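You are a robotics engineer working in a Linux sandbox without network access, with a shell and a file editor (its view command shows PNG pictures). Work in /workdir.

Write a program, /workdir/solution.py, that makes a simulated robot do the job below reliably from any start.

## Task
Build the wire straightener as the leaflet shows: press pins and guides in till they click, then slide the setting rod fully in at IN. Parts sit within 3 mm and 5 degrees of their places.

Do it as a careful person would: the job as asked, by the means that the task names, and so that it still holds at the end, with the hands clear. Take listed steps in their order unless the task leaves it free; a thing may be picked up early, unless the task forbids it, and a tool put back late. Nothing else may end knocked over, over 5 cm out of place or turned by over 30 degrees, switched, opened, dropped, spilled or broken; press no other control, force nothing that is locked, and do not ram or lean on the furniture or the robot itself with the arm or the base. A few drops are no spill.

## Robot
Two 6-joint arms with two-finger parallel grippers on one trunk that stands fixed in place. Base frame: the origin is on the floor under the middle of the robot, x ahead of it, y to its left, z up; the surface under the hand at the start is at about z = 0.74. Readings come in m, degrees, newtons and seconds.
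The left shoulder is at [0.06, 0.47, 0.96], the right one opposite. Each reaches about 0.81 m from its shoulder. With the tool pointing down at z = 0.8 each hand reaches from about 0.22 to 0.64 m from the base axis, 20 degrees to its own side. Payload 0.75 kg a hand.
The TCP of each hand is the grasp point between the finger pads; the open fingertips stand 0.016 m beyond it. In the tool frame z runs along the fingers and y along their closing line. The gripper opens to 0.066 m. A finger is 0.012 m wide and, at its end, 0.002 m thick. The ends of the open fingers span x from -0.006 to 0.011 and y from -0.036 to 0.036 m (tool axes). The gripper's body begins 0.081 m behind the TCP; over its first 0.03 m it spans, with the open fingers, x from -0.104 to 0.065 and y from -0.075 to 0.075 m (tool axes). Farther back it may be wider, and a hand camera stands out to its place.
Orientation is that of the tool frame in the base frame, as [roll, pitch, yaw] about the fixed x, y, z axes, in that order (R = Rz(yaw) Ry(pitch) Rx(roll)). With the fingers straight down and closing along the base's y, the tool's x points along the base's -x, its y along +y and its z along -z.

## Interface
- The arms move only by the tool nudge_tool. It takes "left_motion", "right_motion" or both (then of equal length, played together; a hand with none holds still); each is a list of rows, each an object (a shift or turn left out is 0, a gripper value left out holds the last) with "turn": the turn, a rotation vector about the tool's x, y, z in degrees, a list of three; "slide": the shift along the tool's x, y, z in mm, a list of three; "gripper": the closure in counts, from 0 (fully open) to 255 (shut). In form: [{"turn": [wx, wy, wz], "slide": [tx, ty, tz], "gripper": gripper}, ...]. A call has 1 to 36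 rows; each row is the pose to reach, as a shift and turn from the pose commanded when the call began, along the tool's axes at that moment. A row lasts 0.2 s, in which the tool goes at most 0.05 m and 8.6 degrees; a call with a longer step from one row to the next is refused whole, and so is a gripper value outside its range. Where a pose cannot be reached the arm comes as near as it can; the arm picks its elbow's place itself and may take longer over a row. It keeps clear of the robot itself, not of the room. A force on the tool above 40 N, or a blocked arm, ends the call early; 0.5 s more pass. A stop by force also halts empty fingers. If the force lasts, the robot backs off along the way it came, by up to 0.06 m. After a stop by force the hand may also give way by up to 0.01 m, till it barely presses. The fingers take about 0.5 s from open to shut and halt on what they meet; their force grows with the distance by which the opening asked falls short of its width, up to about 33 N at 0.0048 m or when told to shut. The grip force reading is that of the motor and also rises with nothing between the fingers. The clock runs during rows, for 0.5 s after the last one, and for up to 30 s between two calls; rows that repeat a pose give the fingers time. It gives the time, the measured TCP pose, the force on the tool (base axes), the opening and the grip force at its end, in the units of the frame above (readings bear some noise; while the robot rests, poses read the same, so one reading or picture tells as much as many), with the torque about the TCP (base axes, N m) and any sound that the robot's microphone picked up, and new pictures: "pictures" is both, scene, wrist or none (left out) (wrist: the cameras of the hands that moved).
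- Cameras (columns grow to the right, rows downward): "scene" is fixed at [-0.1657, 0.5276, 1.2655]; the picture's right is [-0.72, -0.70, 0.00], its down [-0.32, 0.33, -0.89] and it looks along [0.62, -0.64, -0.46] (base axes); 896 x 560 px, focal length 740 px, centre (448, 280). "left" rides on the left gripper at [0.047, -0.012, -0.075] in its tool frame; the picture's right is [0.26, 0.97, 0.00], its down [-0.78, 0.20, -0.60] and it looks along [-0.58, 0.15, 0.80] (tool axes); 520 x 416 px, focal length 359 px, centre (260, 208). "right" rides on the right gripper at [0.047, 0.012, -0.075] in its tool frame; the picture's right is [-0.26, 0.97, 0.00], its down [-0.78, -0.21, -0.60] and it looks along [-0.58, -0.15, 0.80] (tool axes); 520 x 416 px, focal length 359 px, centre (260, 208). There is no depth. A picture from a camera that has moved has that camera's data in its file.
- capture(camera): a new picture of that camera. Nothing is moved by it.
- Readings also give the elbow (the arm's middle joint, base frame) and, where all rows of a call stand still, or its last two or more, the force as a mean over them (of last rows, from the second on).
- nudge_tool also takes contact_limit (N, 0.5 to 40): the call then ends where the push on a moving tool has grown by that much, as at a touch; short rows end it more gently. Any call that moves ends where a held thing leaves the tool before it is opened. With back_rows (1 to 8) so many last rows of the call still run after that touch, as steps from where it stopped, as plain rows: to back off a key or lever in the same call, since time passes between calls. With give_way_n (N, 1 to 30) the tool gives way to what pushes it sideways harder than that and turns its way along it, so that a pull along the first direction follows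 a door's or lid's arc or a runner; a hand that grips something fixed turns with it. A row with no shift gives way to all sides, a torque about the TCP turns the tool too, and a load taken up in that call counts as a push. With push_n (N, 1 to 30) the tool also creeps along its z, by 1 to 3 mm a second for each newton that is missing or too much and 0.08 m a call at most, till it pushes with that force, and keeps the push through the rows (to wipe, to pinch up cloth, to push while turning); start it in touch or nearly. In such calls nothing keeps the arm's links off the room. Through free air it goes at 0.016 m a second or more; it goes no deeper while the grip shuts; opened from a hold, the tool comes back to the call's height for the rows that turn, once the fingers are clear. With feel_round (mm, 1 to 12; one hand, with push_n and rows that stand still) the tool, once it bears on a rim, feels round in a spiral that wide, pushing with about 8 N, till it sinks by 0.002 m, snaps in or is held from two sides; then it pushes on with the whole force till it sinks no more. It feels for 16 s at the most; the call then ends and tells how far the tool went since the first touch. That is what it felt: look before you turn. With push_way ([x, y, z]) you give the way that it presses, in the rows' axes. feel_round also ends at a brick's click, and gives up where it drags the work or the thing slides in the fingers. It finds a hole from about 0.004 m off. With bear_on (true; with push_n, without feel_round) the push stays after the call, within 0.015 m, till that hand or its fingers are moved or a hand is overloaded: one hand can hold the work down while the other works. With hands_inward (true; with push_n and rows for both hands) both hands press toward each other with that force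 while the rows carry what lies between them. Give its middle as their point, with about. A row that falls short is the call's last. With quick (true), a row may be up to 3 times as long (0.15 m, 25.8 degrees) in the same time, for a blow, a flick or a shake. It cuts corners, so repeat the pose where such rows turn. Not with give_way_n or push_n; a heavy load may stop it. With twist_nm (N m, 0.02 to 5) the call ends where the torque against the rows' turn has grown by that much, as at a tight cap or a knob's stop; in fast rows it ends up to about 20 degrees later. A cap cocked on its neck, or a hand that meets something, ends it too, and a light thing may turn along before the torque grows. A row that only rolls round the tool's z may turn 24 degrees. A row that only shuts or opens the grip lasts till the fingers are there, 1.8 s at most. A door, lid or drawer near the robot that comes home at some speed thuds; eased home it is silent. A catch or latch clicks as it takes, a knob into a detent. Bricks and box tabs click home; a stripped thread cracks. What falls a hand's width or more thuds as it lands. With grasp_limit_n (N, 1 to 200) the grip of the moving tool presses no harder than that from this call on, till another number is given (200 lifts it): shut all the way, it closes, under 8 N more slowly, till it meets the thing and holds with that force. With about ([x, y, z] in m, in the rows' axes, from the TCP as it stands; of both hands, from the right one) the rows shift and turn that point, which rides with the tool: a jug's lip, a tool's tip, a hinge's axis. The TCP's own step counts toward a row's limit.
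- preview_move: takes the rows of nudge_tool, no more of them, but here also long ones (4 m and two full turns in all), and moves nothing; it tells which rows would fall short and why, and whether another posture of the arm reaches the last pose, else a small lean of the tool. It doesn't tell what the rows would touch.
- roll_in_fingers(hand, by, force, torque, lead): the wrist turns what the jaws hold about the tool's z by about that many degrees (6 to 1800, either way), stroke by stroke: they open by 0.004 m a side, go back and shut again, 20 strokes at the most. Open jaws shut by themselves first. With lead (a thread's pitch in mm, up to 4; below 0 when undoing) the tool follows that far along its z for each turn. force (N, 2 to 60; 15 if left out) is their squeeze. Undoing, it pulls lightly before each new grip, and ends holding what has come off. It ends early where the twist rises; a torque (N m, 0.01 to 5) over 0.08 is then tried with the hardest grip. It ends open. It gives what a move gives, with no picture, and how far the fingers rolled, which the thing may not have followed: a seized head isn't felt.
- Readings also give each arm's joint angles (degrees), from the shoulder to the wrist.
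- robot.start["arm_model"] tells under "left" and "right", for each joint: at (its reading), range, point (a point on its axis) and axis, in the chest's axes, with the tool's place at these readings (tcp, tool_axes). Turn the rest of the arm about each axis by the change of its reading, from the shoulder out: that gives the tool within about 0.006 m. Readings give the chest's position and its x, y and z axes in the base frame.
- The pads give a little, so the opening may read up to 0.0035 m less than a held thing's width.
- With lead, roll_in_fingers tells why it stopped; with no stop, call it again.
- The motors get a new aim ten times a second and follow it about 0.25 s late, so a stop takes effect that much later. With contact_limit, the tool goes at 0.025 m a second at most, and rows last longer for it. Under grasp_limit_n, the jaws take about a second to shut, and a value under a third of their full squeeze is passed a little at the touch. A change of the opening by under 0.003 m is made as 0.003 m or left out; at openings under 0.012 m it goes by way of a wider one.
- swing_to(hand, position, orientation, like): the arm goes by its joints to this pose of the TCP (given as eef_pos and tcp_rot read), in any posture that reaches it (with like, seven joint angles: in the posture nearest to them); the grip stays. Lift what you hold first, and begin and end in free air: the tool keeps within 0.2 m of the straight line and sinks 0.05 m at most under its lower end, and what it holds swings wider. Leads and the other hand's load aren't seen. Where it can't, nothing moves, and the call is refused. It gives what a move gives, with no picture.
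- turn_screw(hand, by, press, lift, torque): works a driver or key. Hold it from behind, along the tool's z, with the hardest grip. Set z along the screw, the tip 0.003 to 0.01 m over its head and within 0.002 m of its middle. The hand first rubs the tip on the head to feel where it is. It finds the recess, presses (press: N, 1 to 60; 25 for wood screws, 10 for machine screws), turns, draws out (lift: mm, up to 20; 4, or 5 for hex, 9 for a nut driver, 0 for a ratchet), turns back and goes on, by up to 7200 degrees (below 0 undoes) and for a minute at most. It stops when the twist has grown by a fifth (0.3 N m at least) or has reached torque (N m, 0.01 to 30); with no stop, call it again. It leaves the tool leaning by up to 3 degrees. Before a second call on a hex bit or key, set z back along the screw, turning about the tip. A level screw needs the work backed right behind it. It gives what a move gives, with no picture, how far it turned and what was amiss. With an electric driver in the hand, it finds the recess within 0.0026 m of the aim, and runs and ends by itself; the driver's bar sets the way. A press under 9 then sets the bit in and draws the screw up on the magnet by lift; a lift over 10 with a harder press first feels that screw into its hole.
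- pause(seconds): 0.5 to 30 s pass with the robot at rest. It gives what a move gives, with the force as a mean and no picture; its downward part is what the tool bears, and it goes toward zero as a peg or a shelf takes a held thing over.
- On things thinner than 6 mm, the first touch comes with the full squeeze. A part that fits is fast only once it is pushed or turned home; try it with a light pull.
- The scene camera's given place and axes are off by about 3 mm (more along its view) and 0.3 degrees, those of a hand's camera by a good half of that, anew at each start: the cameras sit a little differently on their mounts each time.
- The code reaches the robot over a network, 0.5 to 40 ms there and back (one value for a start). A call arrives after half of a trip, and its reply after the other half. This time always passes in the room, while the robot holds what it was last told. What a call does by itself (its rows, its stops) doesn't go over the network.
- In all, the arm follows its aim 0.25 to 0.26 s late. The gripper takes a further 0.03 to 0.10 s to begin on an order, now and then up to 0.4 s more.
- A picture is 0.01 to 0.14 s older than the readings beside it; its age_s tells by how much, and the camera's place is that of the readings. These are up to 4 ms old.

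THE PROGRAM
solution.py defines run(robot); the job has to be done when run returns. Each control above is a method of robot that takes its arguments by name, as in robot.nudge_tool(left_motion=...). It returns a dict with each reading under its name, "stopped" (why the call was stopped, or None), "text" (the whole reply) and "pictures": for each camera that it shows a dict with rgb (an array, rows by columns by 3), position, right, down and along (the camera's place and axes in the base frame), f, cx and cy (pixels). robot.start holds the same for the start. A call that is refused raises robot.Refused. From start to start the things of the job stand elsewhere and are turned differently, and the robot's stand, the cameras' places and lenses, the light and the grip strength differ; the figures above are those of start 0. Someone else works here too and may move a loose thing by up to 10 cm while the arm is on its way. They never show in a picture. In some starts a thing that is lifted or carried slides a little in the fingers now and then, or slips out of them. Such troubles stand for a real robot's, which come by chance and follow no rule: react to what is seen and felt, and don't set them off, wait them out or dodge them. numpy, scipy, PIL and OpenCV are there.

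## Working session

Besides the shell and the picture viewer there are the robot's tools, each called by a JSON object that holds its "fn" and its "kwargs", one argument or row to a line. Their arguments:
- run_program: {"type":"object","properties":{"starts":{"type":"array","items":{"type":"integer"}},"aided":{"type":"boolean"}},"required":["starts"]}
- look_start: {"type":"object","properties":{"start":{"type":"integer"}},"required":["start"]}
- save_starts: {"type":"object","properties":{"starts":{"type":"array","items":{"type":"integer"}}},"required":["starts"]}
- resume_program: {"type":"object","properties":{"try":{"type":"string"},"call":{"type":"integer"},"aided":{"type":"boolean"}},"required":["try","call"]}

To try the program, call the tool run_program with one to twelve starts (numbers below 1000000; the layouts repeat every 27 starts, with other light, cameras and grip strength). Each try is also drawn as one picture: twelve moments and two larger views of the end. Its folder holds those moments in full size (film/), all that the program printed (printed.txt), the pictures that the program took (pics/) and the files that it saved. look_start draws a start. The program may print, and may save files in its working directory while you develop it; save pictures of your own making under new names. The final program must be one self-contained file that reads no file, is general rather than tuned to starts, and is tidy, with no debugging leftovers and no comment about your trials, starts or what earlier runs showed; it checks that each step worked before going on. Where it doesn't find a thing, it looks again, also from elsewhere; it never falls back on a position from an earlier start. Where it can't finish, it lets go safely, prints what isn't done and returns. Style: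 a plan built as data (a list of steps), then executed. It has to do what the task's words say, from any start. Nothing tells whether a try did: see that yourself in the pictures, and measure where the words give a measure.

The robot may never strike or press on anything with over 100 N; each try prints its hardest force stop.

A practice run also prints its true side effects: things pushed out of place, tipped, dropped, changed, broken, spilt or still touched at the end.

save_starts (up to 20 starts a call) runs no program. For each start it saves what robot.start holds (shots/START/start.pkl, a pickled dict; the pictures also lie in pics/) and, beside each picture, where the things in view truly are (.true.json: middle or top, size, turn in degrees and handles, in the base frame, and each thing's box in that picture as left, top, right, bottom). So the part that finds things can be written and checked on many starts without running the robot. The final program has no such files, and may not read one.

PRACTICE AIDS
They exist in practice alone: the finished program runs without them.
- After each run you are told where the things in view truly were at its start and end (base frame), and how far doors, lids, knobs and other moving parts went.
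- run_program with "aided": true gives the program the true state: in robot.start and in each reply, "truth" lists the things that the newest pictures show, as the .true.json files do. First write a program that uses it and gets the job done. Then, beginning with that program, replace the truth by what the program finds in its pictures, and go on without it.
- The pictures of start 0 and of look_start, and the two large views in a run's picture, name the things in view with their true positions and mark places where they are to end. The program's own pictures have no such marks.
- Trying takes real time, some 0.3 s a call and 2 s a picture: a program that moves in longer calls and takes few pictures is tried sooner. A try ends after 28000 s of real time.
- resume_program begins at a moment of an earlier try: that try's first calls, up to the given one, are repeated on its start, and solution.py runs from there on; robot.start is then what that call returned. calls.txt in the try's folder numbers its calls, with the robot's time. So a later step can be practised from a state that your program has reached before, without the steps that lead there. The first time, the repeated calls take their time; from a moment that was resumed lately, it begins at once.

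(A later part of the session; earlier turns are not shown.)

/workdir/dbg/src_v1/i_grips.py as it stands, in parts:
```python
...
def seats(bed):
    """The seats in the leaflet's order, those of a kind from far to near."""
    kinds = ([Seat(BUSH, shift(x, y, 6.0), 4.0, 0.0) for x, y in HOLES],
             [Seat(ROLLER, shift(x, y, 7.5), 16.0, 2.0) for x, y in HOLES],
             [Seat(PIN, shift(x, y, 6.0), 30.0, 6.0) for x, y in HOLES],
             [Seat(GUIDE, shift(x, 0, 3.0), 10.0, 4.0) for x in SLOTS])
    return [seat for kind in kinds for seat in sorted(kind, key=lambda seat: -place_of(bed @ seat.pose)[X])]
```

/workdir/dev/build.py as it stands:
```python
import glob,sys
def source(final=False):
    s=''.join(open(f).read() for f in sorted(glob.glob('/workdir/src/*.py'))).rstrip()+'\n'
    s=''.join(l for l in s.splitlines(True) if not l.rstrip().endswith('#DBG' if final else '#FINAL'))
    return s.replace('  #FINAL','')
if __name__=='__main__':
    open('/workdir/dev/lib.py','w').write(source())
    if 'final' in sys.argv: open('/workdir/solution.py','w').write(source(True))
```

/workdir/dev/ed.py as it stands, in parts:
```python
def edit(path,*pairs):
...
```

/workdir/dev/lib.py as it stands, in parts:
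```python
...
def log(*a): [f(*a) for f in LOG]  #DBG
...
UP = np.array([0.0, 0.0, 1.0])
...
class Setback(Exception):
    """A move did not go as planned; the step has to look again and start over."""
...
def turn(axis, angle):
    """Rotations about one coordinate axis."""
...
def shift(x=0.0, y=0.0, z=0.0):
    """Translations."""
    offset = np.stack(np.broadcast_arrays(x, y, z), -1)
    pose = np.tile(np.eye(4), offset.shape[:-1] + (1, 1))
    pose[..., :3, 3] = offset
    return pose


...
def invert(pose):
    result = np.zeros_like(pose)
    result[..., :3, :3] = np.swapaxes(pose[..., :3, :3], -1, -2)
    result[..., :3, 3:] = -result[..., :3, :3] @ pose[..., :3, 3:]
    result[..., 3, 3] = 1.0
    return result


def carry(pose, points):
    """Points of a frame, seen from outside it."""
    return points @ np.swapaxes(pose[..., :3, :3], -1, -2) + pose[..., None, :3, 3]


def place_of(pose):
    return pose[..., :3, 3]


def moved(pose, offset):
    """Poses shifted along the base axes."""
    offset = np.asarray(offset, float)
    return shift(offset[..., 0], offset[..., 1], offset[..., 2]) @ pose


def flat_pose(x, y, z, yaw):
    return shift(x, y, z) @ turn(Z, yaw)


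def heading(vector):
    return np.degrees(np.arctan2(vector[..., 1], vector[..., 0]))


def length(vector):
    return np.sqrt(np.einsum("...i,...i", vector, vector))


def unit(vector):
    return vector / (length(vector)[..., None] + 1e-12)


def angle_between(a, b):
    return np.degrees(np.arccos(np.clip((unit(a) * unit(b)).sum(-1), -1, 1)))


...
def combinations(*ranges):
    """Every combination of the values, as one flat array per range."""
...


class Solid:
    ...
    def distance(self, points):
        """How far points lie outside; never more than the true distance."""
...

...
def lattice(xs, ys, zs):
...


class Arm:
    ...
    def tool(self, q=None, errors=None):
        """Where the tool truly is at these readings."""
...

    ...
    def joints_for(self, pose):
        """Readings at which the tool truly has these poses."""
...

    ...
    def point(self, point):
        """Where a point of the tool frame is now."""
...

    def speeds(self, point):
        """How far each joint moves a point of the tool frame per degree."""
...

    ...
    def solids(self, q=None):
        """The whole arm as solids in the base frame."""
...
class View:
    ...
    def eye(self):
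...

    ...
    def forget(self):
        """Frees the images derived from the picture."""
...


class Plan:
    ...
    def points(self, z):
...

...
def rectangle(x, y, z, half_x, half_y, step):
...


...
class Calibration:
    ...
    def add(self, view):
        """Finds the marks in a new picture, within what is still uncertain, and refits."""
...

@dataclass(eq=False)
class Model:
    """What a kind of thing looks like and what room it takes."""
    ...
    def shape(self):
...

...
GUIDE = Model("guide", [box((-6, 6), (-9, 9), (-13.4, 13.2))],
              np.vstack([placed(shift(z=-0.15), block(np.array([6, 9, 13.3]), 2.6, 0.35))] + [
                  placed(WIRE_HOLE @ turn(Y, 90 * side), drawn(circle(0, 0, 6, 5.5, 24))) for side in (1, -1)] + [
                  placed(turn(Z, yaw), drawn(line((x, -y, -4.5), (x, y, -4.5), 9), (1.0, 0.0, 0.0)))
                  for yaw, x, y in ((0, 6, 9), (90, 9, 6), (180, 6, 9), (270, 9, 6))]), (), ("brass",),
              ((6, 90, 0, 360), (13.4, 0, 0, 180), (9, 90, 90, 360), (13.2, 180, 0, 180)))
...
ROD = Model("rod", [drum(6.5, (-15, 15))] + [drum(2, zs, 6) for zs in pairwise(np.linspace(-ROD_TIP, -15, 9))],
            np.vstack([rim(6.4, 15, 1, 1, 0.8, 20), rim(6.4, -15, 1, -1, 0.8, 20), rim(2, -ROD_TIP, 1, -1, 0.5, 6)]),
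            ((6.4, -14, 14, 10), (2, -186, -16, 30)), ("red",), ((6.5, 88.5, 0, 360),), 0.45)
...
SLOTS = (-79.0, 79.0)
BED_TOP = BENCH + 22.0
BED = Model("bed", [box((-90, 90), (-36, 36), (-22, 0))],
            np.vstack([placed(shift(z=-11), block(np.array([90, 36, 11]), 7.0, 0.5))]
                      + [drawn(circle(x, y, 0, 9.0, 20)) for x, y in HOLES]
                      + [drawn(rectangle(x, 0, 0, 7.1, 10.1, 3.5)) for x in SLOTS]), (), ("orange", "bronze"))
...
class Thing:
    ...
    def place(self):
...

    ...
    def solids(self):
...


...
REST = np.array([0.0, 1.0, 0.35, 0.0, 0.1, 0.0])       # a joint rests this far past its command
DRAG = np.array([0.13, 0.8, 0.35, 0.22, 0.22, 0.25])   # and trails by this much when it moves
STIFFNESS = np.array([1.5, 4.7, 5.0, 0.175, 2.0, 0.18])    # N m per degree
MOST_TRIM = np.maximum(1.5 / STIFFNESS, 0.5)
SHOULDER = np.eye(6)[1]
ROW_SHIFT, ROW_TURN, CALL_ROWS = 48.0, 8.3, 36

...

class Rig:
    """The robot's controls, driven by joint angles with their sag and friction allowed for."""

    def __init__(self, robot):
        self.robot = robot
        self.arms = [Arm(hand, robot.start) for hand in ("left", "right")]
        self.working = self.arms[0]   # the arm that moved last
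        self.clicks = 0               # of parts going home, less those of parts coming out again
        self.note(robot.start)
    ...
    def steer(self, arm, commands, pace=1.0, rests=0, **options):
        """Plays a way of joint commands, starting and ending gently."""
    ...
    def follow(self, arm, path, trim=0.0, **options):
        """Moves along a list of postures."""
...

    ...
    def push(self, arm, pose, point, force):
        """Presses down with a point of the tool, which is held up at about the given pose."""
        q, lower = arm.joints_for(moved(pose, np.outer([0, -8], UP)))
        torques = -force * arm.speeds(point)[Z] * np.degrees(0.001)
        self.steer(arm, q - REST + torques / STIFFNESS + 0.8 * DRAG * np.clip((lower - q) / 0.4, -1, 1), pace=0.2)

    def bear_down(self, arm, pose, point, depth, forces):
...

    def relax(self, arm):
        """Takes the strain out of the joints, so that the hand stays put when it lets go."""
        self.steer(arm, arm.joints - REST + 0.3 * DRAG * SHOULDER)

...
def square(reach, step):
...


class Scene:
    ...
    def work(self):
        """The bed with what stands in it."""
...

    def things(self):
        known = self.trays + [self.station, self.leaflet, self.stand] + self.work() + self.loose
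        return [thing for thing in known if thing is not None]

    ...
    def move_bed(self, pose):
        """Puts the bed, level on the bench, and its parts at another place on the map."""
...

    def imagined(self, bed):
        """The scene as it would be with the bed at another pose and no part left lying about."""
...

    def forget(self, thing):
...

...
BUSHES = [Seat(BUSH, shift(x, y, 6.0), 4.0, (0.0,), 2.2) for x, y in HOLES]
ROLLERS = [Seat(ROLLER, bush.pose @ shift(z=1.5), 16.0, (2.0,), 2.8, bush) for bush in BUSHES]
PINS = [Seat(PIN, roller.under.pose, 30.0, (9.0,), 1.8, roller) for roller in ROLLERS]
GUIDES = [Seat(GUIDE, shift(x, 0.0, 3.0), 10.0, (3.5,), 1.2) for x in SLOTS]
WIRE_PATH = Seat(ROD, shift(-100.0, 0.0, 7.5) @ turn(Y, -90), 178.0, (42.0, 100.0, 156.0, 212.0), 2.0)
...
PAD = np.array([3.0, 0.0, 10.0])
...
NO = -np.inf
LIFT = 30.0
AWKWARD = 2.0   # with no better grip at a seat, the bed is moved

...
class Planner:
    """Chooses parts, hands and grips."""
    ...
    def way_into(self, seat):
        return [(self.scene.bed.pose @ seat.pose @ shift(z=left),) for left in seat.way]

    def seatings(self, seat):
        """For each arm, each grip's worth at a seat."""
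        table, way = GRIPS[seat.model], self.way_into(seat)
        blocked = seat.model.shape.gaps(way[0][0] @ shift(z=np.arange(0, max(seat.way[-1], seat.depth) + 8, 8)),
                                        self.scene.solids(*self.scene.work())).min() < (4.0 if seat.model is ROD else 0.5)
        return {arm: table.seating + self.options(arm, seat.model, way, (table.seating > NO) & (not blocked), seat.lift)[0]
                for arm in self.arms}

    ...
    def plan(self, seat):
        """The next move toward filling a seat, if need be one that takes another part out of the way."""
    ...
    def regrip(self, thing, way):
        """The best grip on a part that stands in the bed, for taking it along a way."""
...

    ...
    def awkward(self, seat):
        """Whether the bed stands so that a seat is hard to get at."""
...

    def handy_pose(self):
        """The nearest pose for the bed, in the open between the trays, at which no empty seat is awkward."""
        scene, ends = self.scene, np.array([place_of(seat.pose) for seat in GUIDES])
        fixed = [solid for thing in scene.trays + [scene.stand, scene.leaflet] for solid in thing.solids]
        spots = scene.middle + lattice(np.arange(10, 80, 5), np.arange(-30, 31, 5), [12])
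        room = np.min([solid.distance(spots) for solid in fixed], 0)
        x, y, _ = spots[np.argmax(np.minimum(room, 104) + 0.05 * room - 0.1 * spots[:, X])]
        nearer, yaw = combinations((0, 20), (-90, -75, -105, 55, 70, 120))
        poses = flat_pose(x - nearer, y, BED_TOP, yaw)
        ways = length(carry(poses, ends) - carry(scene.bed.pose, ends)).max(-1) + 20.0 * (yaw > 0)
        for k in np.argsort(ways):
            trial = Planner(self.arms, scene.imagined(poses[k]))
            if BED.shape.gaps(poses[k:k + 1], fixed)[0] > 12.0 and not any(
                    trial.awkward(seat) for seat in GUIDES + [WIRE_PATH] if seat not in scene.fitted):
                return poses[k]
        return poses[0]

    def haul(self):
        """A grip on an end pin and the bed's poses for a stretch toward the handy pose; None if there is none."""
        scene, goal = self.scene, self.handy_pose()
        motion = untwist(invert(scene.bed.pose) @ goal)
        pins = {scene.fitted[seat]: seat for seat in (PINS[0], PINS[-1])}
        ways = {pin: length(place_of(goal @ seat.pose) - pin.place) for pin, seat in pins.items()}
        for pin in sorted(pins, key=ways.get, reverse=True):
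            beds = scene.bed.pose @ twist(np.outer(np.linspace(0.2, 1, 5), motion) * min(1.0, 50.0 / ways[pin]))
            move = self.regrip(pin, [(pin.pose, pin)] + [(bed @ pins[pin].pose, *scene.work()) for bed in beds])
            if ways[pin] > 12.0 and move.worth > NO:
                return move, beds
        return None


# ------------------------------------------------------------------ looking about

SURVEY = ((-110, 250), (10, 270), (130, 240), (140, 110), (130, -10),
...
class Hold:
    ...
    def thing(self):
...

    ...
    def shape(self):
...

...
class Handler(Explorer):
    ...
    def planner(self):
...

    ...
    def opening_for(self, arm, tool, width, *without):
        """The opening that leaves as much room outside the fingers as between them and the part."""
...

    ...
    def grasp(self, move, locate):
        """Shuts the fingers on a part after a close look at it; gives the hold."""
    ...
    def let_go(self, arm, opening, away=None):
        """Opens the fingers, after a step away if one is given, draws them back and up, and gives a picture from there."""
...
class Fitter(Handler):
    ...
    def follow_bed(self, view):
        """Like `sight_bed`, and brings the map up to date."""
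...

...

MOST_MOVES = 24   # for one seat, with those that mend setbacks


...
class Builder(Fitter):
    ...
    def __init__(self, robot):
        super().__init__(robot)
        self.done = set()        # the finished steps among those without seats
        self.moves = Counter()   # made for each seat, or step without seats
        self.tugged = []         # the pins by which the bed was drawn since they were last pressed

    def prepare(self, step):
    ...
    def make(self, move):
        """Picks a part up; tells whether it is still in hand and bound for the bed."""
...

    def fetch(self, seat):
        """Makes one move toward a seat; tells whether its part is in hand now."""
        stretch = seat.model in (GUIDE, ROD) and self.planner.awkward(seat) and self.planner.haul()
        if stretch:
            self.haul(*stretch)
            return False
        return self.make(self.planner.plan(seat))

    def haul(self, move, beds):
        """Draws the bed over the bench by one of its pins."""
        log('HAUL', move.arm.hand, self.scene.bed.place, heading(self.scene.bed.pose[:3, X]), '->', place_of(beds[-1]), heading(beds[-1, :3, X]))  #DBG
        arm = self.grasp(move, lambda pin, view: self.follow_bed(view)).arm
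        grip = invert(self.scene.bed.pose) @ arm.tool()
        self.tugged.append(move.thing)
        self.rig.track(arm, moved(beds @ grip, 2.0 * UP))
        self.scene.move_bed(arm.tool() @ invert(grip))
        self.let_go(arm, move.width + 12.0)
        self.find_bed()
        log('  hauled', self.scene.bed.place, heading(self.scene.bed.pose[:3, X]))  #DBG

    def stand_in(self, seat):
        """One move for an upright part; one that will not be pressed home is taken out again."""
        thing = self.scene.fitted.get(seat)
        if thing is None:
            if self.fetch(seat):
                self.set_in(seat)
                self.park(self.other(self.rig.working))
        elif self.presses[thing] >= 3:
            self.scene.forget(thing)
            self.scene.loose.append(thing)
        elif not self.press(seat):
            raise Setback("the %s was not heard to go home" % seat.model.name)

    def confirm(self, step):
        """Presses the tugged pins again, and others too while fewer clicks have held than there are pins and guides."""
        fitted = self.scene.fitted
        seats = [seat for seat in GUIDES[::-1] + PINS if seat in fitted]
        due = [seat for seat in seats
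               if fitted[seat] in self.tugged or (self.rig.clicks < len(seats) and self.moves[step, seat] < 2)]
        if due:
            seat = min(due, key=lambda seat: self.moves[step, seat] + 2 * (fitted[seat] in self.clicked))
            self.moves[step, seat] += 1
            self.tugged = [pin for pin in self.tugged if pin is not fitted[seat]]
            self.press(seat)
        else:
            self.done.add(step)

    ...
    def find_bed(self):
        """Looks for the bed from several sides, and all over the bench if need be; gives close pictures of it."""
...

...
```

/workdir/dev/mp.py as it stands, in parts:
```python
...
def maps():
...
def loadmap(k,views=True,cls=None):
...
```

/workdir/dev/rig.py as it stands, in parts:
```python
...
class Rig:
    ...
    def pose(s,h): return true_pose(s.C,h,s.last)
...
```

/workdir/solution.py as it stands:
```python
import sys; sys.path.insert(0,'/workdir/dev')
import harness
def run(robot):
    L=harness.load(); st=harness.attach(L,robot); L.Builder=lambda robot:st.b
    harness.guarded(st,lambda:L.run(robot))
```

```bash
cd /workdir/dev; export OMP_NUM_THREADS=1 OPENBLAS_NUM_THREADS=1; cat > aw.py <<'E'
from mp import *
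for k in maps():
    b,_=loadmap(k,False,Builder); sc=b.scene
    sc.fitted={s:Thing(s.model,sc.bed.pose@s.pose) for s in BUSHES+ROLLERS+PINS}
    def w(P):
        pl=Planner(b.arms,sc.imagined(P)); return ' '.join('%5.1f'%max(x.max() for x in pl.seatings(s).values()) for s in GUIDES+[WIRE_PATH])
    t=time.time(); G=b.planner.handy_pose()
    print('%2d'%k,sc.bed.place[:2].round(),'%4.0f'%heading(sc.bed.pose[:3,0]),'|',w(sc.bed.pose),'| goal',place_of(G)[:2].round(),'%4.0f'%heading(G[:3,0]),w(G),'%.1fs'%(time.time()-t))
E
python aw.py
```

```text
 0 [545. -22.]   -1 |   8.7  -inf  -inf | goal [512.   6.]  -75   9.7   5.8   9.1 1.0s
 1 [543. -58.] -172 |  -inf   9.7  -inf | goal [528. -44.] -105   5.3   9.7   9.1 0.6s
 2 [488. -54.]  -90 |   8.8  10.0   9.3 | goal [480. -69.]  -90   8.6  10.0   9.3 0.9s
 3 [542.  45.]  -90 |   9.1   6.7   9.3 | goal [539.  60.]  -90   9.4   6.4   9.3 0.7s
 4 [552. -84.]   26 |   9.5  -inf   8.8 | goal [523. -75.]  -75   8.3   9.6   9.3 1.2s
 5 [ 575. -119.] -103 |  -inf   9.9   6.4 | goal [ 518. -126.]  -90   6.9  10.0   9.2 0.7s
 6 [537.  46.]  -90 |   9.4   6.6   9.3 | goal [520.  62.]  -90  10.0   6.8   9.2 0.8s
 7 [548. 141.]  -89 |   9.9   5.0   9.3 | goal [504. 122.]  -90   9.9   7.6   9.2 0.8s
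 8 [523.   1.]  107 |  -inf   9.7   9.2 | goal [478. -27.]  120   7.8   9.6   9.0 0.7s
 9 [538.  -5.]  -90 |   8.3   8.2   9.2 | goal [525.  10.]  -90   9.1   8.3   9.2 0.7s
10 [587.  45.] -117 |   5.6   7.7  -inf | goal [521.  56.] -105   8.9   8.7   9.3 0.6s
11 [549. -44.]  -96 |   5.0   9.4   9.3 | goal [524. -72.]  -90   6.7   9.9   9.3 0.7s
12 [541.  54.]  -90 |   9.4   6.8   9.3 | goal [514.   7.]  -90   9.1   9.2   9.2 0.7s
13 [497.  -5.]  -85 |   9.5   9.4   9.1 | goal [478. -24.]  -90   9.4   9.9   9.1 0.8s
14 [562.  -2.]  -89 |   7.2   5.8   9.3 | goal [488. -20.]  -90   9.5   9.8   9.2 0.8s
15 [544. -55.]  -90 |   6.4   9.4   9.3 | goal [527. -75.]  -90   6.6  10.0   9.3 0.8s
16 [539. -10.]  -62 |   9.5   5.7   9.1 | goal [525. -21.]  -75   9.2   7.5   9.1 0.8s
17 [486. 140.]   86 |   9.2  10.0  -inf | goal [482. 155.]   70  10.0  10.0   9.2 0.8s
18 [454.  12.]  -89 |   9.9   9.9   9.0 | goal [453.   8.]  -90   9.9   9.9   9.0 0.9s
19 [536.  68.]  169 |  -inf  10.0  -inf | goal [520.  69.]  -90  10.0   6.8   9.2 0.7s
20 [ 539. -156.]  -90 |   6.9   9.9   7.9 | goal [ 516. -141.]  -90   7.9   9.9   8.9 1.5s
21 [496.  -2.]  -82 |   9.6   9.1   9.1 | goal [472.  33.]  -90   9.9   9.5   9.0 1.7s
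22 [563.  -1.]  -87 |   8.3   6.3   9.1 | goal [531. -25.]  -90   8.5   9.2   9.1 1.4s
23 [541. -56.]  -90 |   7.1   9.4   9.2 | goal [ 536. -103.]  -90   5.6  10.0   9.2 1.5s
24 [579.  -8.]  -95 |   5.1   7.6   9.1 | goal [527.  15.]  -90   9.0   8.7   9.1 1.3s
25 [552.  38.]  -81 |   9.4   5.1   9.2 | goal [529. -12.]  -75   9.2   6.8   9.3 1.4s
26 [478.  59.]  -79 |  10.0   8.0   9.0 | goal [473.  62.]  -75  10.0   7.3   9.0 1.5s
```

```bash
cd /workdir/dev; export OMP_NUM_THREADS=1 OPENBLAS_NUM_THREADS=1; sed -n 40,94p ../src/a_geometry.py; cat ed.py; grep -n "def rectangle" -A12 ../src/*.py
```

```text
    """A part is not where it was thought to be: the place, and pictures of it."""


# ------------------------------------------------------------------ geometry

def turn(axis, angle):
    """Rotations about one coordinate axis."""
    angle = np.radians(angle)
    pose = np.tile(np.eye(4), np.shape(angle) + (1, 1))
    i, j = (axis + 1) % 3, (axis + 2) % 3
    pose[..., i, i] = pose[..., j, j] = np.cos(angle)
    pose[..., j, i] = np.sin(angle)
    pose[..., i, j] = -np.sin(angle)
    return pose


def shift(x=0.0, y=0.0, z=0.0):
    """Translations."""
    offset = np.stack(np.broadcast_arrays(x, y, z), -1)
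    pose = np.tile(np.eye(4), offset.shape[:-1] + (1, 1))
    pose[..., :3, 3] = offset
    return pose


def twist(motion):
    """Poses from a shift and a rotation vector, six numbers each."""
    motion = np.asarray(motion, float)
    pose = shift(motion[..., 0], motion[..., 1], motion[..., 2])
    turns = Rotation.from_rotvec(motion[..., 3:].reshape(-1, 3), degrees=True)
    pose[..., :3, :3] = turns.as_matrix().reshape(motion.shape[:-1] + (3, 3))
    return pose


def untwist(pose):
    """The six numbers of poses."""
    turns = Rotation.from_matrix(pose[..., :3, :3].reshape(-1, 3, 3)).as_rotvec(degrees=True)
    return np.concatenate([pose[..., :3, 3], turns.reshape(pose.shape[:-2] + (3,))], -1)


def invert(pose):
    result = np.zeros_like(pose)
    result[..., :3, :3] = np.swapaxes(pose[..., :3, :3], -1, -2)
    result[..., :3, 3:] = -result[..., :3, :3] @ pose[..., :3, 3:]
    result[..., 3, 3] = 1.0
    return result


def carry(pose, points):
    """Points of a frame, seen from outside it."""
    return points @ np.swapaxes(pose[..., :3, :3], -1, -2) + pose[..., None, :3, 3]


def place_of(pose):
    return pose[..., :3, 3]

def edit(path,*pairs):
    p='/workdir/src/'+path+'.py'; s=open(p).read()
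    for old,new in zip(pairs[::2],pairs[1::2]):
        if isinstance(old,tuple):
            assert s.count(old[0])==1,(path,old[0],s.count(old[0]))
            a=s.index(old[0]); b=s.index(old[1],a+1) if old[1] else len(s); s=s[:a]+new+s[b:]
        else:
            assert s.count(old)==1,(path,old,s.count(old)); s=s.replace(old,new)
    open(p,'w').write(s)
../src/c_view.py:204:def rectangle(x, y, z, half_x, half_y, step):
../src/c_view.py-205-    corners = [(x + i * half_x, y + j * half_y, z) for i, j in ((1, 1), (-1, 1), (-1, -1), (1, -1))]
../src/c_view.py-206-    return np.vstack([line(a, b, max(2, round(length(np.subtract(a, b)) / step)))
../src/c_view.py-207-                      for a, b in zip(corners, corners[1:] + corners[:1])])
../src/c_view.py-208-
../src/c_view.py-209-
../src/c_view.py-210-def posed(pose, edges):
../src/c_view.py-211-    """Points and tangents of edges, carried by a pose."""
../src/c_view.py-212-    return carry(pose, edges[:, :3]), edges[:, 3:6] @ np.swapaxes(pose[..., :3, :3], -1, -2)
../src/c_view.py-213-
```

```bash
cd /workdir/dev; export OMP_NUM_THREADS=1 OPENBLAS_NUM_THREADS=1; python - <<'E'
from ed import edit
edit('f_motion','''    def relax(self, arm):''','''    def drag(self, arm, poses, point):
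        """Draws something heavy along level poses, pulling harder while it trails; tells whether it came all the way."""
        goals = carry(poses, point[None])[:, 0]
        way = unit(goals[-1] - arm.point(point))
        pull = 5.0 * way
        for q, goal in zip(arm.joints_for(poses), goals):
            miss = np.inf * way
            while not miss @ way < 5.0:
                if length(pull) > MOST_PULL:
                    return False
                self.follow(arm, q[None], yielding(arm, point, pull), pace=0.15)
                miss = (goal - arm.point(point)) * [1, 1, 0]
                log('    drag', miss, pull, self.reply[arm.hand + '_ft_force'], q - arm.joints, '%.1f' % (goal - arm.point(point))[Z])  #DBG
                pull = pull + 0.2 * miss
        return True

    def relax(self, arm):''',
'''        torques = -force * arm.speeds(point)[Z] * np.degrees(0.001)
        self.steer(arm, q - REST + torques / STIFFNESS + 0.8 * DRAG * np.clip((lower - q) / 0.4, -1, 1), pace=0.2)
''','''        friction = 0.8 * DRAG * np.clip((lower - q) / 0.4, -1, 1)
        self.steer(arm, q - REST + yielding(arm, point, -force * UP) + friction, pace=0.2)
''',
'''class Rig:''','''def yielding(arm, point, force):
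    """How far the joints fall behind their commands while a point of the tool exerts a force."""
    return force @ arm.speeds(point) * np.degrees(0.001) / STIFFNESS


class Rig:''',
'''SHOULDER = np.eye(6)[1]
''','''MOST_PULL = 28.0
SHOULDER = np.eye(6)[1]
''',
'''            miss = np.inf * way
            while not miss @ way < 5.0:
                if length(pull) > MOST_PULL:
                    return False
''','''            while length(pull) < MOST_PULL:
''',
'''                pull = pull + 0.2 * miss
        return True
''','''                pull = pull + 0.2 * miss
                if miss @ way < 5.0:
                    break
        return length(pull) < MOST_PULL
''')
edit('h_find','''    def things(self):
        known = self.trays + [self.station, self.leaflet, self.stand] + self.work() + self.loose
''','''    def furniture(self):
        """What stands on the bench and has to stay where it is."""
        return self.trays + [self.leaflet, self.stand]

    def things(self):
        known = [self.station] + self.furniture() + self.work() + self.loose
''')
edit('i_grips','''AWKWARD = 2.0 ''','''AWKWARD = 4.0 ''',
'''        return [(self.scene.bed.pose @ seat.pose @ shift(z=left),) for left in seat.way]
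''','''        rods = [thing for thing in self.scene.loose if thing.model is seat.model is ROD]
        return [(self.scene.bed.pose @ seat.pose @ shift(z=left), *rods) for left in seat.way]
''',
'''        blocked = seat.model.shape.gaps(way[0][0] @ shift(z=np.arange(0, max(seat.way[-1], seat.depth) + 8, 8)),
                                        self.scene.solids(*self.scene.work())).min() < (4.0 if seat.model is ROD else 0.5)
''','''        last, *without = way[0]
        gaps = seat.model.shape.gaps(last @ shift(z=np.arange(0, max(seat.way[-1], seat.depth) + 8, 8)),
                                     self.scene.solids(*self.scene.work(), *without))
        blocked = gaps.min() < (4.0 if seat.model is ROD else 0.5)
''',
('    def handy_pose(self):',None),'''    def handy_pose(self):
        """The nearest pose for the bed, in the open between the trays, at which no empty seat is awkward."""
        scene = self.scene
        spots = scene.middle + lattice(np.arange(10, 80, 5), np.arange(-30, 31, 5), [12])
        room = room_at(spots[:, None], scene.furniture())
        x, y, _ = spots[np.argmax(np.minimum(room, 104) + 0.05 * room - 0.1 * spots[:, X])]
        nearer, yaw = combinations((0, 20), (-90, -75, -105, 55, 70, 120))
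        poses = flat_pose(x - nearer, y, BED_TOP, yaw)
        for pose in poses[np.argsort(apart(poses, scene.bed.pose) + 20.0 * (yaw > 0))]:
            trial = Planner(self.arms, scene.imagined(pose))
            if room_at(carry(pose, BED_RIM), scene.furniture()) > 10.0 and not any(
                    trial.awkward(seat) for seat in GUIDES + [WIRE_PATH] if seat not in scene.fitted):
                return pose
        return poses[0]

    def haul(self):
        """A grip on an end roller, and the bed's poses as that is drawn toward the handy pose; None if there is none."""
        scene, goal = self.scene, self.handy_pose()
        end, bearing, reach = combinations((0, -1), np.arange(0, 360, 15), (25, 45, 65))
        pivots = np.array([place_of(ROLLERS[k].pose) for k in end])
        beds = towed(scene.bed.pose, pivots, reach[:, None] * turn(Z, bearing)[:, :3, X])
        gains = apart(scene.bed.pose, goal) - apart(beds[:, -1], goal)
        for things, loss in ((scene.furniture(), np.inf), (scene.loose, 8.0)):
            least = min(5.0, room_at(carry(scene.bed.pose, BED_RIM), things) - 0.5)
            gains[room_at(carry(beds, BED_RIM), things).min(-1) < least] -= loss
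        for k in np.argsort(-gains)[:np.count_nonzero(gains > 2.0)]:
            seat = ROLLERS[end[k]]
            roller = scene.fitted[seat]
            move = self.regrip(roller, [(roller.pose, roller)] + [(bed @ seat.pose, *scene.work()) for bed in beds[k]])
            if move.worth > NO:
                return move, beds[k]
        return None
''',
'''@dataclass
class Move:''','''BED_ENDS = lattice(SLOTS, [0], [0])
BED_RIM = rectangle(0, 0, -17, 90, 36, 8)[:, :3]
SWAY = 64.0   # the radius of gyration of the bed's friction on the bench


def towed(bed, pivots, ways, legs=6):
    """The bed's poses while a point of it is drawn along a way, for several such; it swings in like a trailer."""
    poses, hinge = [], shift(*pivots.T)
    for _ in range(legs):
        swing = np.cross(place_of(bed @ hinge) - place_of(bed), ways / legs)[:, Z] / (SWAY ** 2 + length(pivots) ** 2)
        bed = moved(bed @ hinge @ turn(Z, np.degrees(swing)) @ invert(hinge), ways / legs)
        poses.append(bed)
    return np.stack(poses, 1)


def apart(bed, other):
    """How far the bed's ends are from where they are at another pose, as a root mean square."""
    return length(length(carry(bed, BED_ENDS) - carry(other, BED_ENDS))) / np.sqrt(2)


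def room_at(points, things):
    """For each set of points, how near it comes to some things."""
    gaps = [solid.distance(points).min(-1) for thing in things for solid in thing.solids]
    return np.min([np.full(points.shape[:-2], np.inf), *gaps], 0)


@dataclass
class Move:''')
edit('z_run',('    def fetch(self, seat):','    def stand_in'),'''    def fetch(self, seat):
        """Makes one move toward a seat; tells whether its part is in hand now."""
        if seat.model in (GUIDE, ROD) and self.moves[BED] < MOST_HAULS and self.planner.awkward(seat):
            stretch = self.planner.haul()
            if stretch:
                self.haul(*stretch)
                return False
        return self.make(self.planner.plan(seat))

    def haul(self, move, beds):
        """Draws the bed over the bench by one of its rollers."""
        log('HAUL', move.arm.hand, self.scene.bed.place, heading(self.scene.bed.pose[:3, X]), '->', place_of(beds[-1]), heading(beds[-1, :3, X]), 'worth %.1f' % move.worth, 'tilt %.0f' % angle_between((move.thing.pose @ move.approach)[:3, Z], -UP))  #DBG
        self.moves[BED] += 1
        arm = self.grasp(move, lambda roller, view: self.follow_bed(view)).arm
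        grip = invert(self.scene.bed.pose) @ arm.tool()
        self.tugged.add(move.thing)
        came = self.rig.drag(arm, beds @ grip, PAD)
        self.scene.move_bed(arm.tool() @ invert(grip))
        self.let_go(arm, self.opening_for(arm, arm.tool(), move.width, move.thing))
        if not came:
            raise Setback("the bed does not follow the hand")
        self.find_bed()
        log('  hauled', self.scene.bed.place, heading(self.scene.bed.pose[:3, X]))  #DBG

''',
'''        self.tugged = []         # the pins by which the bed was drawn since they were last pressed
''','''        self.tugged = set()      # the rollers by which the bed was drawn since their pins were last pressed
''',
'''# made for each seat, or step without seats''','''# made for each seat, for each step without seats, and with the bed''',
'''MOST_MOVES = 24   # for one seat, with those that mend setbacks
''','''MOST_MOVES = 28   # for one seat, with those that mend setbacks
MOST_HAULS = 12
''',
'''"""Presses the tugged pins again, and''','''"""Presses the pins of tugged rollers again, and''',
'''if fitted[seat] in self.tugged or''','''if fitted.get(seat.under) in self.tugged or''',
'''            self.tugged = [pin for pin in self.tugged if pin is not fitted[seat]]
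''','''            self.tugged.discard(fitted.get(seat.under))
''')
E
grep -n "way_into" ../src/*.py
python build.py; cat > hl.py <<'E'
from mp import *
for k in list(map(int,sys.argv[1:])) or (0,1,4,5,8,10,17,19):
    b,_=loadmap(k,False,Builder); sc=b.scene; pl=b.planner
    sc.fitted={s:Thing(s.model,sc.bed.pose@s.pose) for s in BUSHES+ROLLERS+PINS}; sc.loose=[t for t in sc.loose if t.model in(GUIDE,ROD)]; out=[]; t0=time.time()
    for seat in sorted(GUIDES,key=lambda s:-(sc.bed.pose@s.pose)[0,3])+[WIRE_PATH]:
        n=0
        while pl.awkward(seat) and n<12:
            h=pl.haul(); n+=1
            if not h: out.append('NONE'); break
            m,beds=h; T=m.thing.pose@m.approach; p0=m.thing.place; sc.move_bed(beds[-1]); d=m.thing.place-p0
            rad=unit((p0-m.arm.shoulder)*[1,1,0])
            out.append('H%s w%.0f t%.0f d%.0f/%.0f->(%.0f %.0f %.0f)%s'%(m.arm.hand[0],m.worth,angle_between(T[:3,2],-UP),length(d),angle_between(d,rad),*sc.bed.place[:2],heading(sc.bed.pose[:3,0]),'L'*int(room_at(carry(beds,BED_RIM),sc.loose).min()<0)))
        out.append(seat.model.name.upper()); sc.fitted[seat]=Thing(seat.model,sc.bed.pose@seat.pose); sc.forget(next(t for t in sc.loose if t.model is seat.model))
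    print(k,'%.0fs'%(time.time()-t0),' '.join(out),flush=True)
E
python hl.py
```

```text
../src/i_grips.py:211:    def way_into(self, seat):
../src/i_grips.py:217:        table, way = GRIPS[seat.model], self.way_into(seat)
../src/m_work.py:351:        self.face(self.planner.way_into(seat), seat.lift)
../src/m_work.py:438:        self.face(self.planner.way_into(seat), seat.lift)
../src/m_work.py:485:        move = self.planner.regrip(thing, [(thing.pose, thing), (self.planner.way_into(seat)[0][0], thing)])Traceback (most recent call last):
  File "/workdir/dev/hl.py", line 2, in <module>
    for k in list(map(int,sys.argv[1:])) or (0,1,4,5,8,10,17,19):
                          ^^^
NameError: name 'sys' is not defined. Did you forget to import 'sys'?
```

```bash
cd /workdir/dev; export OMP_NUM_THREADS=1 OPENBLAS_NUM_THREADS=1; sed -i '1a import sys' hl.py; python hl.py
```

```text
0 7s Hl w6 t25 d65/122->(549 20 -28) Hl w6 t15 d25/72->(562 27 -39) NONE GUIDE GUIDE ROD
1 10s Hr w7 t10 d45/102->(555 -83 -152) NONE GUIDE GUIDE NONE ROD
4 4s Hr w6 t10 d65/64->(532 -45 -0) Hr w4 t30 d65/130->(530 -84 -28) GUIDE GUIDE Hl w5 t35 d45/95->(547 -62 -47) ROD
5 1s Hr w5 t30 d65/144->(533 -126 -77) GUIDE GUIDE ROD
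8 3s Hl w6 t10 d65/105->(482 -13 134) Hr w6 t15 d25/178->(473 -27 124) GUIDE GUIDE ROD
10 6s GUIDE GUIDE Hr w3 t40 d45/138->(558 40 -136) NONE ROD
17 2s GUIDE GUIDE Hl w7 t0 d25/178->(477 153 75) ROD
19 2s Hl w5 t30 d65/114->(545 106 -163) GUIDE GUIDE Hl w3 t20 d65/33->(546 58 -139) Hl w3 t30 d65/174->(502 72 -114) ROD
```

```bash
cd /workdir/dev; export OMP_NUM_THREADS=1 OPENBLAS_NUM_THREADS=1; cat > hl2.py <<'E'
from mp import *
import sys
for k,P in ((0,None),(0,(549,20,-28)),(0,(562,27,-39)),(1,None),(1,(555,-83,-152)),(10,None),(10,(558,40,-136)),(19,None),(4,None)):
    b,_=loadmap(k,False,Builder); sc=b.scene; pl=b.planner
    sc.fitted={s:Thing(s.model,sc.bed.pose@s.pose) for s in BUSHES+ROLLERS+PINS}; sc.loose=[t for t in sc.loose if t.model in(GUIDE,ROD)]
    if P: sc.move_bed(flat_pose(P[0],P[1],BED_TOP,P[2]))
    print(k,P,'room',[int(room_at(carry(sc.bed.pose,BED_RIM),[t])) for t in sc.furniture()],[t.place[:2].round() for t in sc.furniture()])
    for S in (ROLLERS,PINS):
        o=[]
        for s in S:
            t=sc.fitted[s]; m=pl.regrip(t,[(t.pose,t)]); o.append('%s %s %.0f t%.0f'%(t.place[:2].round(),m.arm.hand[0],m.worth,angle_between((t.pose@m.approach)[:3,2],-UP)))
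        print('   ',' | '.join(o))
E
python hl2.py; cat top.py
```

```text
0 None room [101, 77, 32, 25] [array([488., 183.]), array([ 477., -200.]), array([669.,  36.]), array([403., -13.])]
    [496.  -4.] l 6 t25 | [520. -39.] r 5 t25 | [546.  -5.] l 2 t45 | [570. -40.] r 2 t45 | [596.  -6.] l -inf t55
    [496.  -4.] r 6 t25 | [520. -39.] r 7 t20 | [546.  -5.] r 6 t40 | [570. -40.] r 6 t35 | [596.  -6.] l 4 t45
0 (549, 20, -28) room [25, 88, 25, 31] [array([488., 183.]), array([ 477., -200.]), array([669.,  36.]), array([403., -13.])]
    [513.  59.] l 6 t15 | [519.  17.] r 5 t35 | [557.  35.] l -inf t55 | [563.  -7.] r 4 t45 | [601.  12.] l -inf t55
    [513.  59.] l 7 t15 | [519.  17.] l 6 t25 | [557.  35.] l 6 t30 | [563.  -7.] r 6 t40 | [601.  12.] l 5 t45
0 (562, 27, -39) room [9, 85, 17, 50] [array([488., 183.]), array([ 477., -200.]), array([669.,  36.]), array([403., -13.])]
    [534.  72.] l 6 t15 | [532.  29.] r 4 t40 | [573.  40.] l -inf t55 | [571.  -2.] r 4 t40 | [612.   9.] l -inf t55
    [534.  72.] l 7 t15 | [532.  29.] l 7 t25 | [573.  40.] l 6 t35 | [571.  -2.] l 5 t40 | [612.   9.] l 4 t45
1 None room [75, 77, 46, 29] [array([491., 131.]), array([ 475., -249.]), array([683., -60.]), array([397., -59.])]
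    [595. -68.] l -inf t55 | [566. -37.] l 2 t50 | [546. -75.] r 4 t25 | [516. -44.] l 5 t35 | [496. -82.] r 7 t10
    [595. -68.] r 6 t35 | [566. -37.] r 6 t35 | [546. -75.] r 7 t25 | [516. -44.] r 7 t20 | [496. -82.] r 7 t5
1 (555, -83, -152) room [76, 28, 34, 40] [array([491., 131.]), array([ 475., -249.]), array([683., -60.]), array([397., -59.])]
    [607. -75.] l -inf t55 | [569. -56.] l 3 t55 | [563. -98.] r 2 t15 | [525. -80.] r 4 t15 | [ 519. -122.] r 7 t5
    [607. -75.] r 6 t40 | [569. -56.] r 6 t30 | [563. -98.] r 7 t20 | [525. -80.] r 7 t15 | [ 519. -122.] r 7 t5
10 None room [27, 48, 24, 101] [array([490., 233.]), array([ 492., -181.]), array([682.,  42.]), array([391.,  33.])]
    [625.  82.] l 2 t30 | [583.  75.] l 6 t30 | [602.  37.] l -inf t55 | [560.  31.] l 5 t30 | [579.  -7.] r 4 t45
    [625.  82.] l 6 t40 | [583.  75.] l 6 t30 | [602.  37.] l 5 t40 | [560.  31.] l 6 t30 | [579.  -7.] r 5 t40
10 (558, 40, -136) room [41, 62, 38, 57] [array([490., 233.]), array([ 492., -181.]), array([682.,  42.]), array([391.,  33.])]
    [606.  62.] l 3 t30 | [564.  70.] l 6 t25 | [570.  28.] l 4 t25 | [528.  35.] l 6 t25 | [534.  -7.] r 6 t35
    [606.  62.] l 6 t40 | [564.  70.] l 6 t25 | [570.  28.] l 6 t35 | [528.  35.] l 7 t25 | [534.  -7.] r 6 t30
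19 None room [53, 90, 29, 25] [array([487., 240.]), array([ 473., -141.]), array([664., -40.]), array([392.,  42.])]
    [581.  41.] l 5 t30 | [564.  80.] l 4 t30 | [532.  51.] r 3 t45 | [515.  90.] l 6 t15 | [483.  61.] l 6 t10
    [581.  41.] l 6 t35 | [564.  80.] l 7 t25 | [532.  51.] l 7 t20 | [515.  90.] l 7 t10 | [483.  61.] l 7 t5
4 None room [78, 30, 29, 39] [array([491., 130.]), array([ 476., -250.]), array([676., -67.]), array([395., -68.])]
    [499. -90.] r 7 t5 | [ 537. -110.] r 6 t15 | [544. -68.] r 3 t15 | [582. -88.] r 0 t20 | [589. -46.] r 4 t30
    [499. -90.] r 7 t5 | [ 537. -110.] r 7 t10 | [544. -68.] r 7 t20 | [582. -88.] r 6 t25 | [589. -46.] r 6 t35
from mp import *
import sys
def draw(sc,extra=()):
    im=np.full((560,900,3),235,np.uint8); px=lambda p:np.stack([450-p[...,1],760-p[...,0]],-1).astype(np.int32)
    for t in sorted(sc.things()+list(extra),key=lambda t:t.model is not STATION):
        for s in t.solids:
            col={'tray':(170,120,80),'stand':(200,60,60),'bed':(40,120,230),'guide':(0,190,220),'rod':(0,0,220),'station':(200,215,225),'leaflet':(255,255,255)}.get(t.model.name,(90,90,90))
            h=cv2.convexHull(px(s.corners)); cv2.fillConvexPoly(im,h,col); cv2.polylines(im,[h],True,(0,0,0),1)
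    cv2.circle(im,tuple(px(carry(sc.bed.pose,np.array([[-85.,0,0]])))[0].tolist()),5,(0,255,0),-1)
    P=carry(sc.bed.pose,np.array([[-85.,0,0],[-330,0,0]])); cv2.line(im,*[tuple(p.tolist()) for p in px(P)],(0,160,0),1)
    for x in range(300,800,100): cv2.putText(im,str(x),(2,760-x),0,.4,(0,0,0),1)
    return im
if __name__=='__main__':
    ims=[]
    for k in map(int,sys.argv[1:]):
        b,_=loadmap(k,False,Builder); im=draw(b.scene); cv2.putText(im,str(k),(850,30),0,.8,(0,0,0),2); ims.append(im); print(k,b.planner.handy_pose()[:3,3],b.scene.middle,[a.shoulder for a in b.arms])
    ims+=[ims[0]*0]*(len(ims)%2); cv2.imwrite('../dbg/a.png',np.vstack([np.hstack(ims[i:i+2]) for i in range(0,len(ims),2)]))
```

```bash
cd /workdir/dev; export OMP_NUM_THREADS=1 OPENBLAS_NUM_THREADS=1; python - <<'E'
from ed import edit
edit('i_grips','''        for k in np.argsort(-gains)[:np.count_nonzero(gains > 2.0)]:
            seat = ROLLERS[end[k]]
            roller = scene.fitted[seat]
            move = self.regrip(roller, [(roller.pose, roller)] + [(bed @ seat.pose, *scene.work()) for bed in beds[k]])
''','''        for k, seats in product(np.argsort(-gains)[:np.count_nonzero(gains > 2.0)], (ROLLERS, PINS)):
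            seat = seats[end[k]]
            thing = scene.fitted[seat]
            move = self.regrip(thing, [(thing.pose, thing)] + [(bed @ seat.pose, *scene.work()) for bed in beds[k]])
''','''A grip on an end roller, and the bed's poses as that is drawn toward the handy pose; None if there is none.''','''A grip on an end roller or its pin, and the bed's poses as it is drawn toward the handy pose; or None.''')
edit('z_run','''# the rollers by which the bed was drawn since their pins were last pressed''','''# the seats of pins that have drawn the bed since they were last pressed''',
'self.tugged.add(move.thing)','self.tugged = {PINS[0], PINS[-1]}',
'"""Draws the bed over the bench by one of its rollers."""','"""Draws the bed over the bench by a part that stands in it."""',
'lambda roller, view','lambda thing, view',
'"""Presses the pins of tugged rollers again, and','"""Presses the tugged pins again, and',
'''        due = [seat for seat in seats
               if fitted.get(seat.under) in self.tugged or (self.rig.clicks < len(seats) and self.moves[step, seat] < 2)]
''','''        due = [seat for seat in seats if seat in self.tugged or (self.rig.clicks < len(seats) and self.moves[step, seat] < 2)]
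''','self.tugged.discard(fitted.get(seat.under))','self.tugged.discard(seat)',
"log('HAUL', move.arm.hand,","log('HAUL', move.thing.model.name, move.arm.hand,")
E
python build.py; sed -i "s/'H%s w%.0f/'H%s%s w%.0f/; s/%(m.arm.hand\[0\],m.worth/%(m.arm.hand[0],m.thing.model.name[0].upper(),m.worth/" hl.py; python hl.py
```

```text
0 4s HlR w6 t25 d65/122->(549 20 -28) HlP w4 t45 d65/80->(526 -13 -56) GUIDE GUIDE ROD
1 3s HrP w6 t40 d65/68->(528 -20 -145) GUIDE GUIDE HrR w6 t15 d65/88->(551 -57 -118) ROD
4 6s HrR w6 t10 d65/64->(532 -45 -0) HrR w4 t30 d65/130->(530 -84 -28) GUIDE GUIDE HlR w5 t35 d45/95->(547 -62 -47) ROD
5 1s HrR w5 t30 d65/144->(533 -126 -77) GUIDE GUIDE ROD
8 3s HlR w6 t10 d65/105->(482 -13 134) HrR w6 t15 d25/178->(473 -27 124) GUIDE GUIDE ROD
10 1s GUIDE GUIDE HlP w6 t40 d65/161->(544 49 -91) ROD
17 2s GUIDE GUIDE HlR w7 t0 d25/178->(477 153 75) ROD
19 2s HlR w5 t30 d65/114->(545 106 -163) GUIDE GUIDE HlR w3 t20 d65/33->(546 58 -139) HlR w3 t30 d65/174->(502 72 -114) ROD
```

```bash
cd /workdir; grep -nE "^MOVE guide|^HAUL|SETBACK" runs/023_start109/log.txt | sed -E 's/ +/ /g' | head -30; grep -E "^MOVE|^HAUL" runs/023_start109/log.txt | grep -n "guide" | cut -c1-20; grep -h "cross" runs/02[23]*/log.txt | awk '{print $(NF-1)}' | sort -n | awk '{a[NR]=$1} END{print NR,a[1],a[int(NR*.02)],a[int(NR*.05)],a[int(NR*.1)],a[int(NR*.25)],a[int(NR*.5)]}'
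```

```text
855:SETBACK Setback the pin has slid in the fingers
869:SETBACK Missing [ 413.1 -289.5 764.9]
962:HAUL right [543.5 -57.4 762. ] -171.90 -> [533.4 -48.6 762. ] -128.71
978:HAUL right [548.3 -48.8 762. ] -165.49 -> [533.4 -45.1 762. ] -121.45
994:HAUL right [548.7 -47.2 762. ] -164.46 -> [533.1 -44.6 762. ] -120.12
1010:HAUL right [548.9 -46.2 762. ] -163.87 -> [532.9 -44.4 762. ] -119.28
1026:HAUL right [549.9 -44.9 762. ] -162.89 -> [533. -44. 762.] -118.44
1042:HAUL right [549.2 -43.9 762. ] -162.11 -> [532.3 -43.8 762. ] -117.04
1058:HAUL right [549.1 -44.6 762. ] -161.49 -> [532.4 -43.9 762. ] -117.02
1074:HAUL right [549. -43.2 762. ] -161.93 -> [532.1 -43.6 762. ] -116.49
1090:HAUL right [548.7 -41.6 762. ] -160.96 -> [531.5 -43.4 762. ] -114.89
1106:HAUL right [547.7 -41.3 762. ] -160.62 -> [531. -43.4 762. ] -113.90
1122:HAUL right [545.6 -39.7 762. ] -159.45 -> [529.8 -43.3 762. ] -111.00
1138:HAUL right [542.7 -38.2 762. ] -158.61 -> [528.5 -43.5 762. ] -107.56
1154:HAUL right [538.8 -37.8 762. ] -157.86 -> [527.8 -43.8 762. ] -105.00
1170:MOVE guide right [ 506. -281.5 769.6] [ 342.8 -148.8 753.4] worth 17.1 tilt 1 t 1817
1190:MOVE guide left [ 342.7 -147.5 753.5] final worth 12.1 tilt 50 t 1855
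1275:MOVE guide right [ 613.5 -188.3 753.9] final worth 16.1 tilt 33 t 1946
1321:SETBACK Missing [464.8 -67.2 764. ]
1339:HAUL right [536.4 -35.3 762. ] -155.77 -> [527.8 -43.8 762. ] -105.00
1356:HAUL right [533.4 -34.3 762. ] -155.04 -> [527.8 -43.8 762. ] -105.00
1372:HAUL right [536.4 -33.7 762. ] -154.02 -> [527.8 -43.8 762. ] -105.00
1388:HAUL right [533.9 -33.9 762. ] -152.54 -> [527.8 -43.8 762. ] -105.00
1405:HAUL right [536. -32.8 762. ] -152.53 -> [527.8 -43.8 762. ] -105.00
1421:HAUL right [536.2 -32.5 762. ] -152.45 -> [527.8 -43.8 762. ] -105.00
1437:HAUL right [535.9 -32.7 762. ] -152.56 -> [527.8 -43.8 762. ] -105.00
1454:HAUL right [536.1 -32.6 762. ] -152.37 -> [527.8 -43.8 762. ] -105.00
1470:HAUL right [536.4 -33. 762. ] -152.46 -> [527.8 -43.8 762. ] -105.00
1486:HAUL right [536.3 -32.8 762. ] -152.41 -> [527.8 -43.8 762. ] -105.00
1502:HAUL right [536.3 -32.9 762. ] -152.31 -> [527.8 -43.8 762. ] -105.00
31:MOVE guide right 
32:MOVE guide left [
33:MOVE guide right 
800 of of of of of 0.53
```

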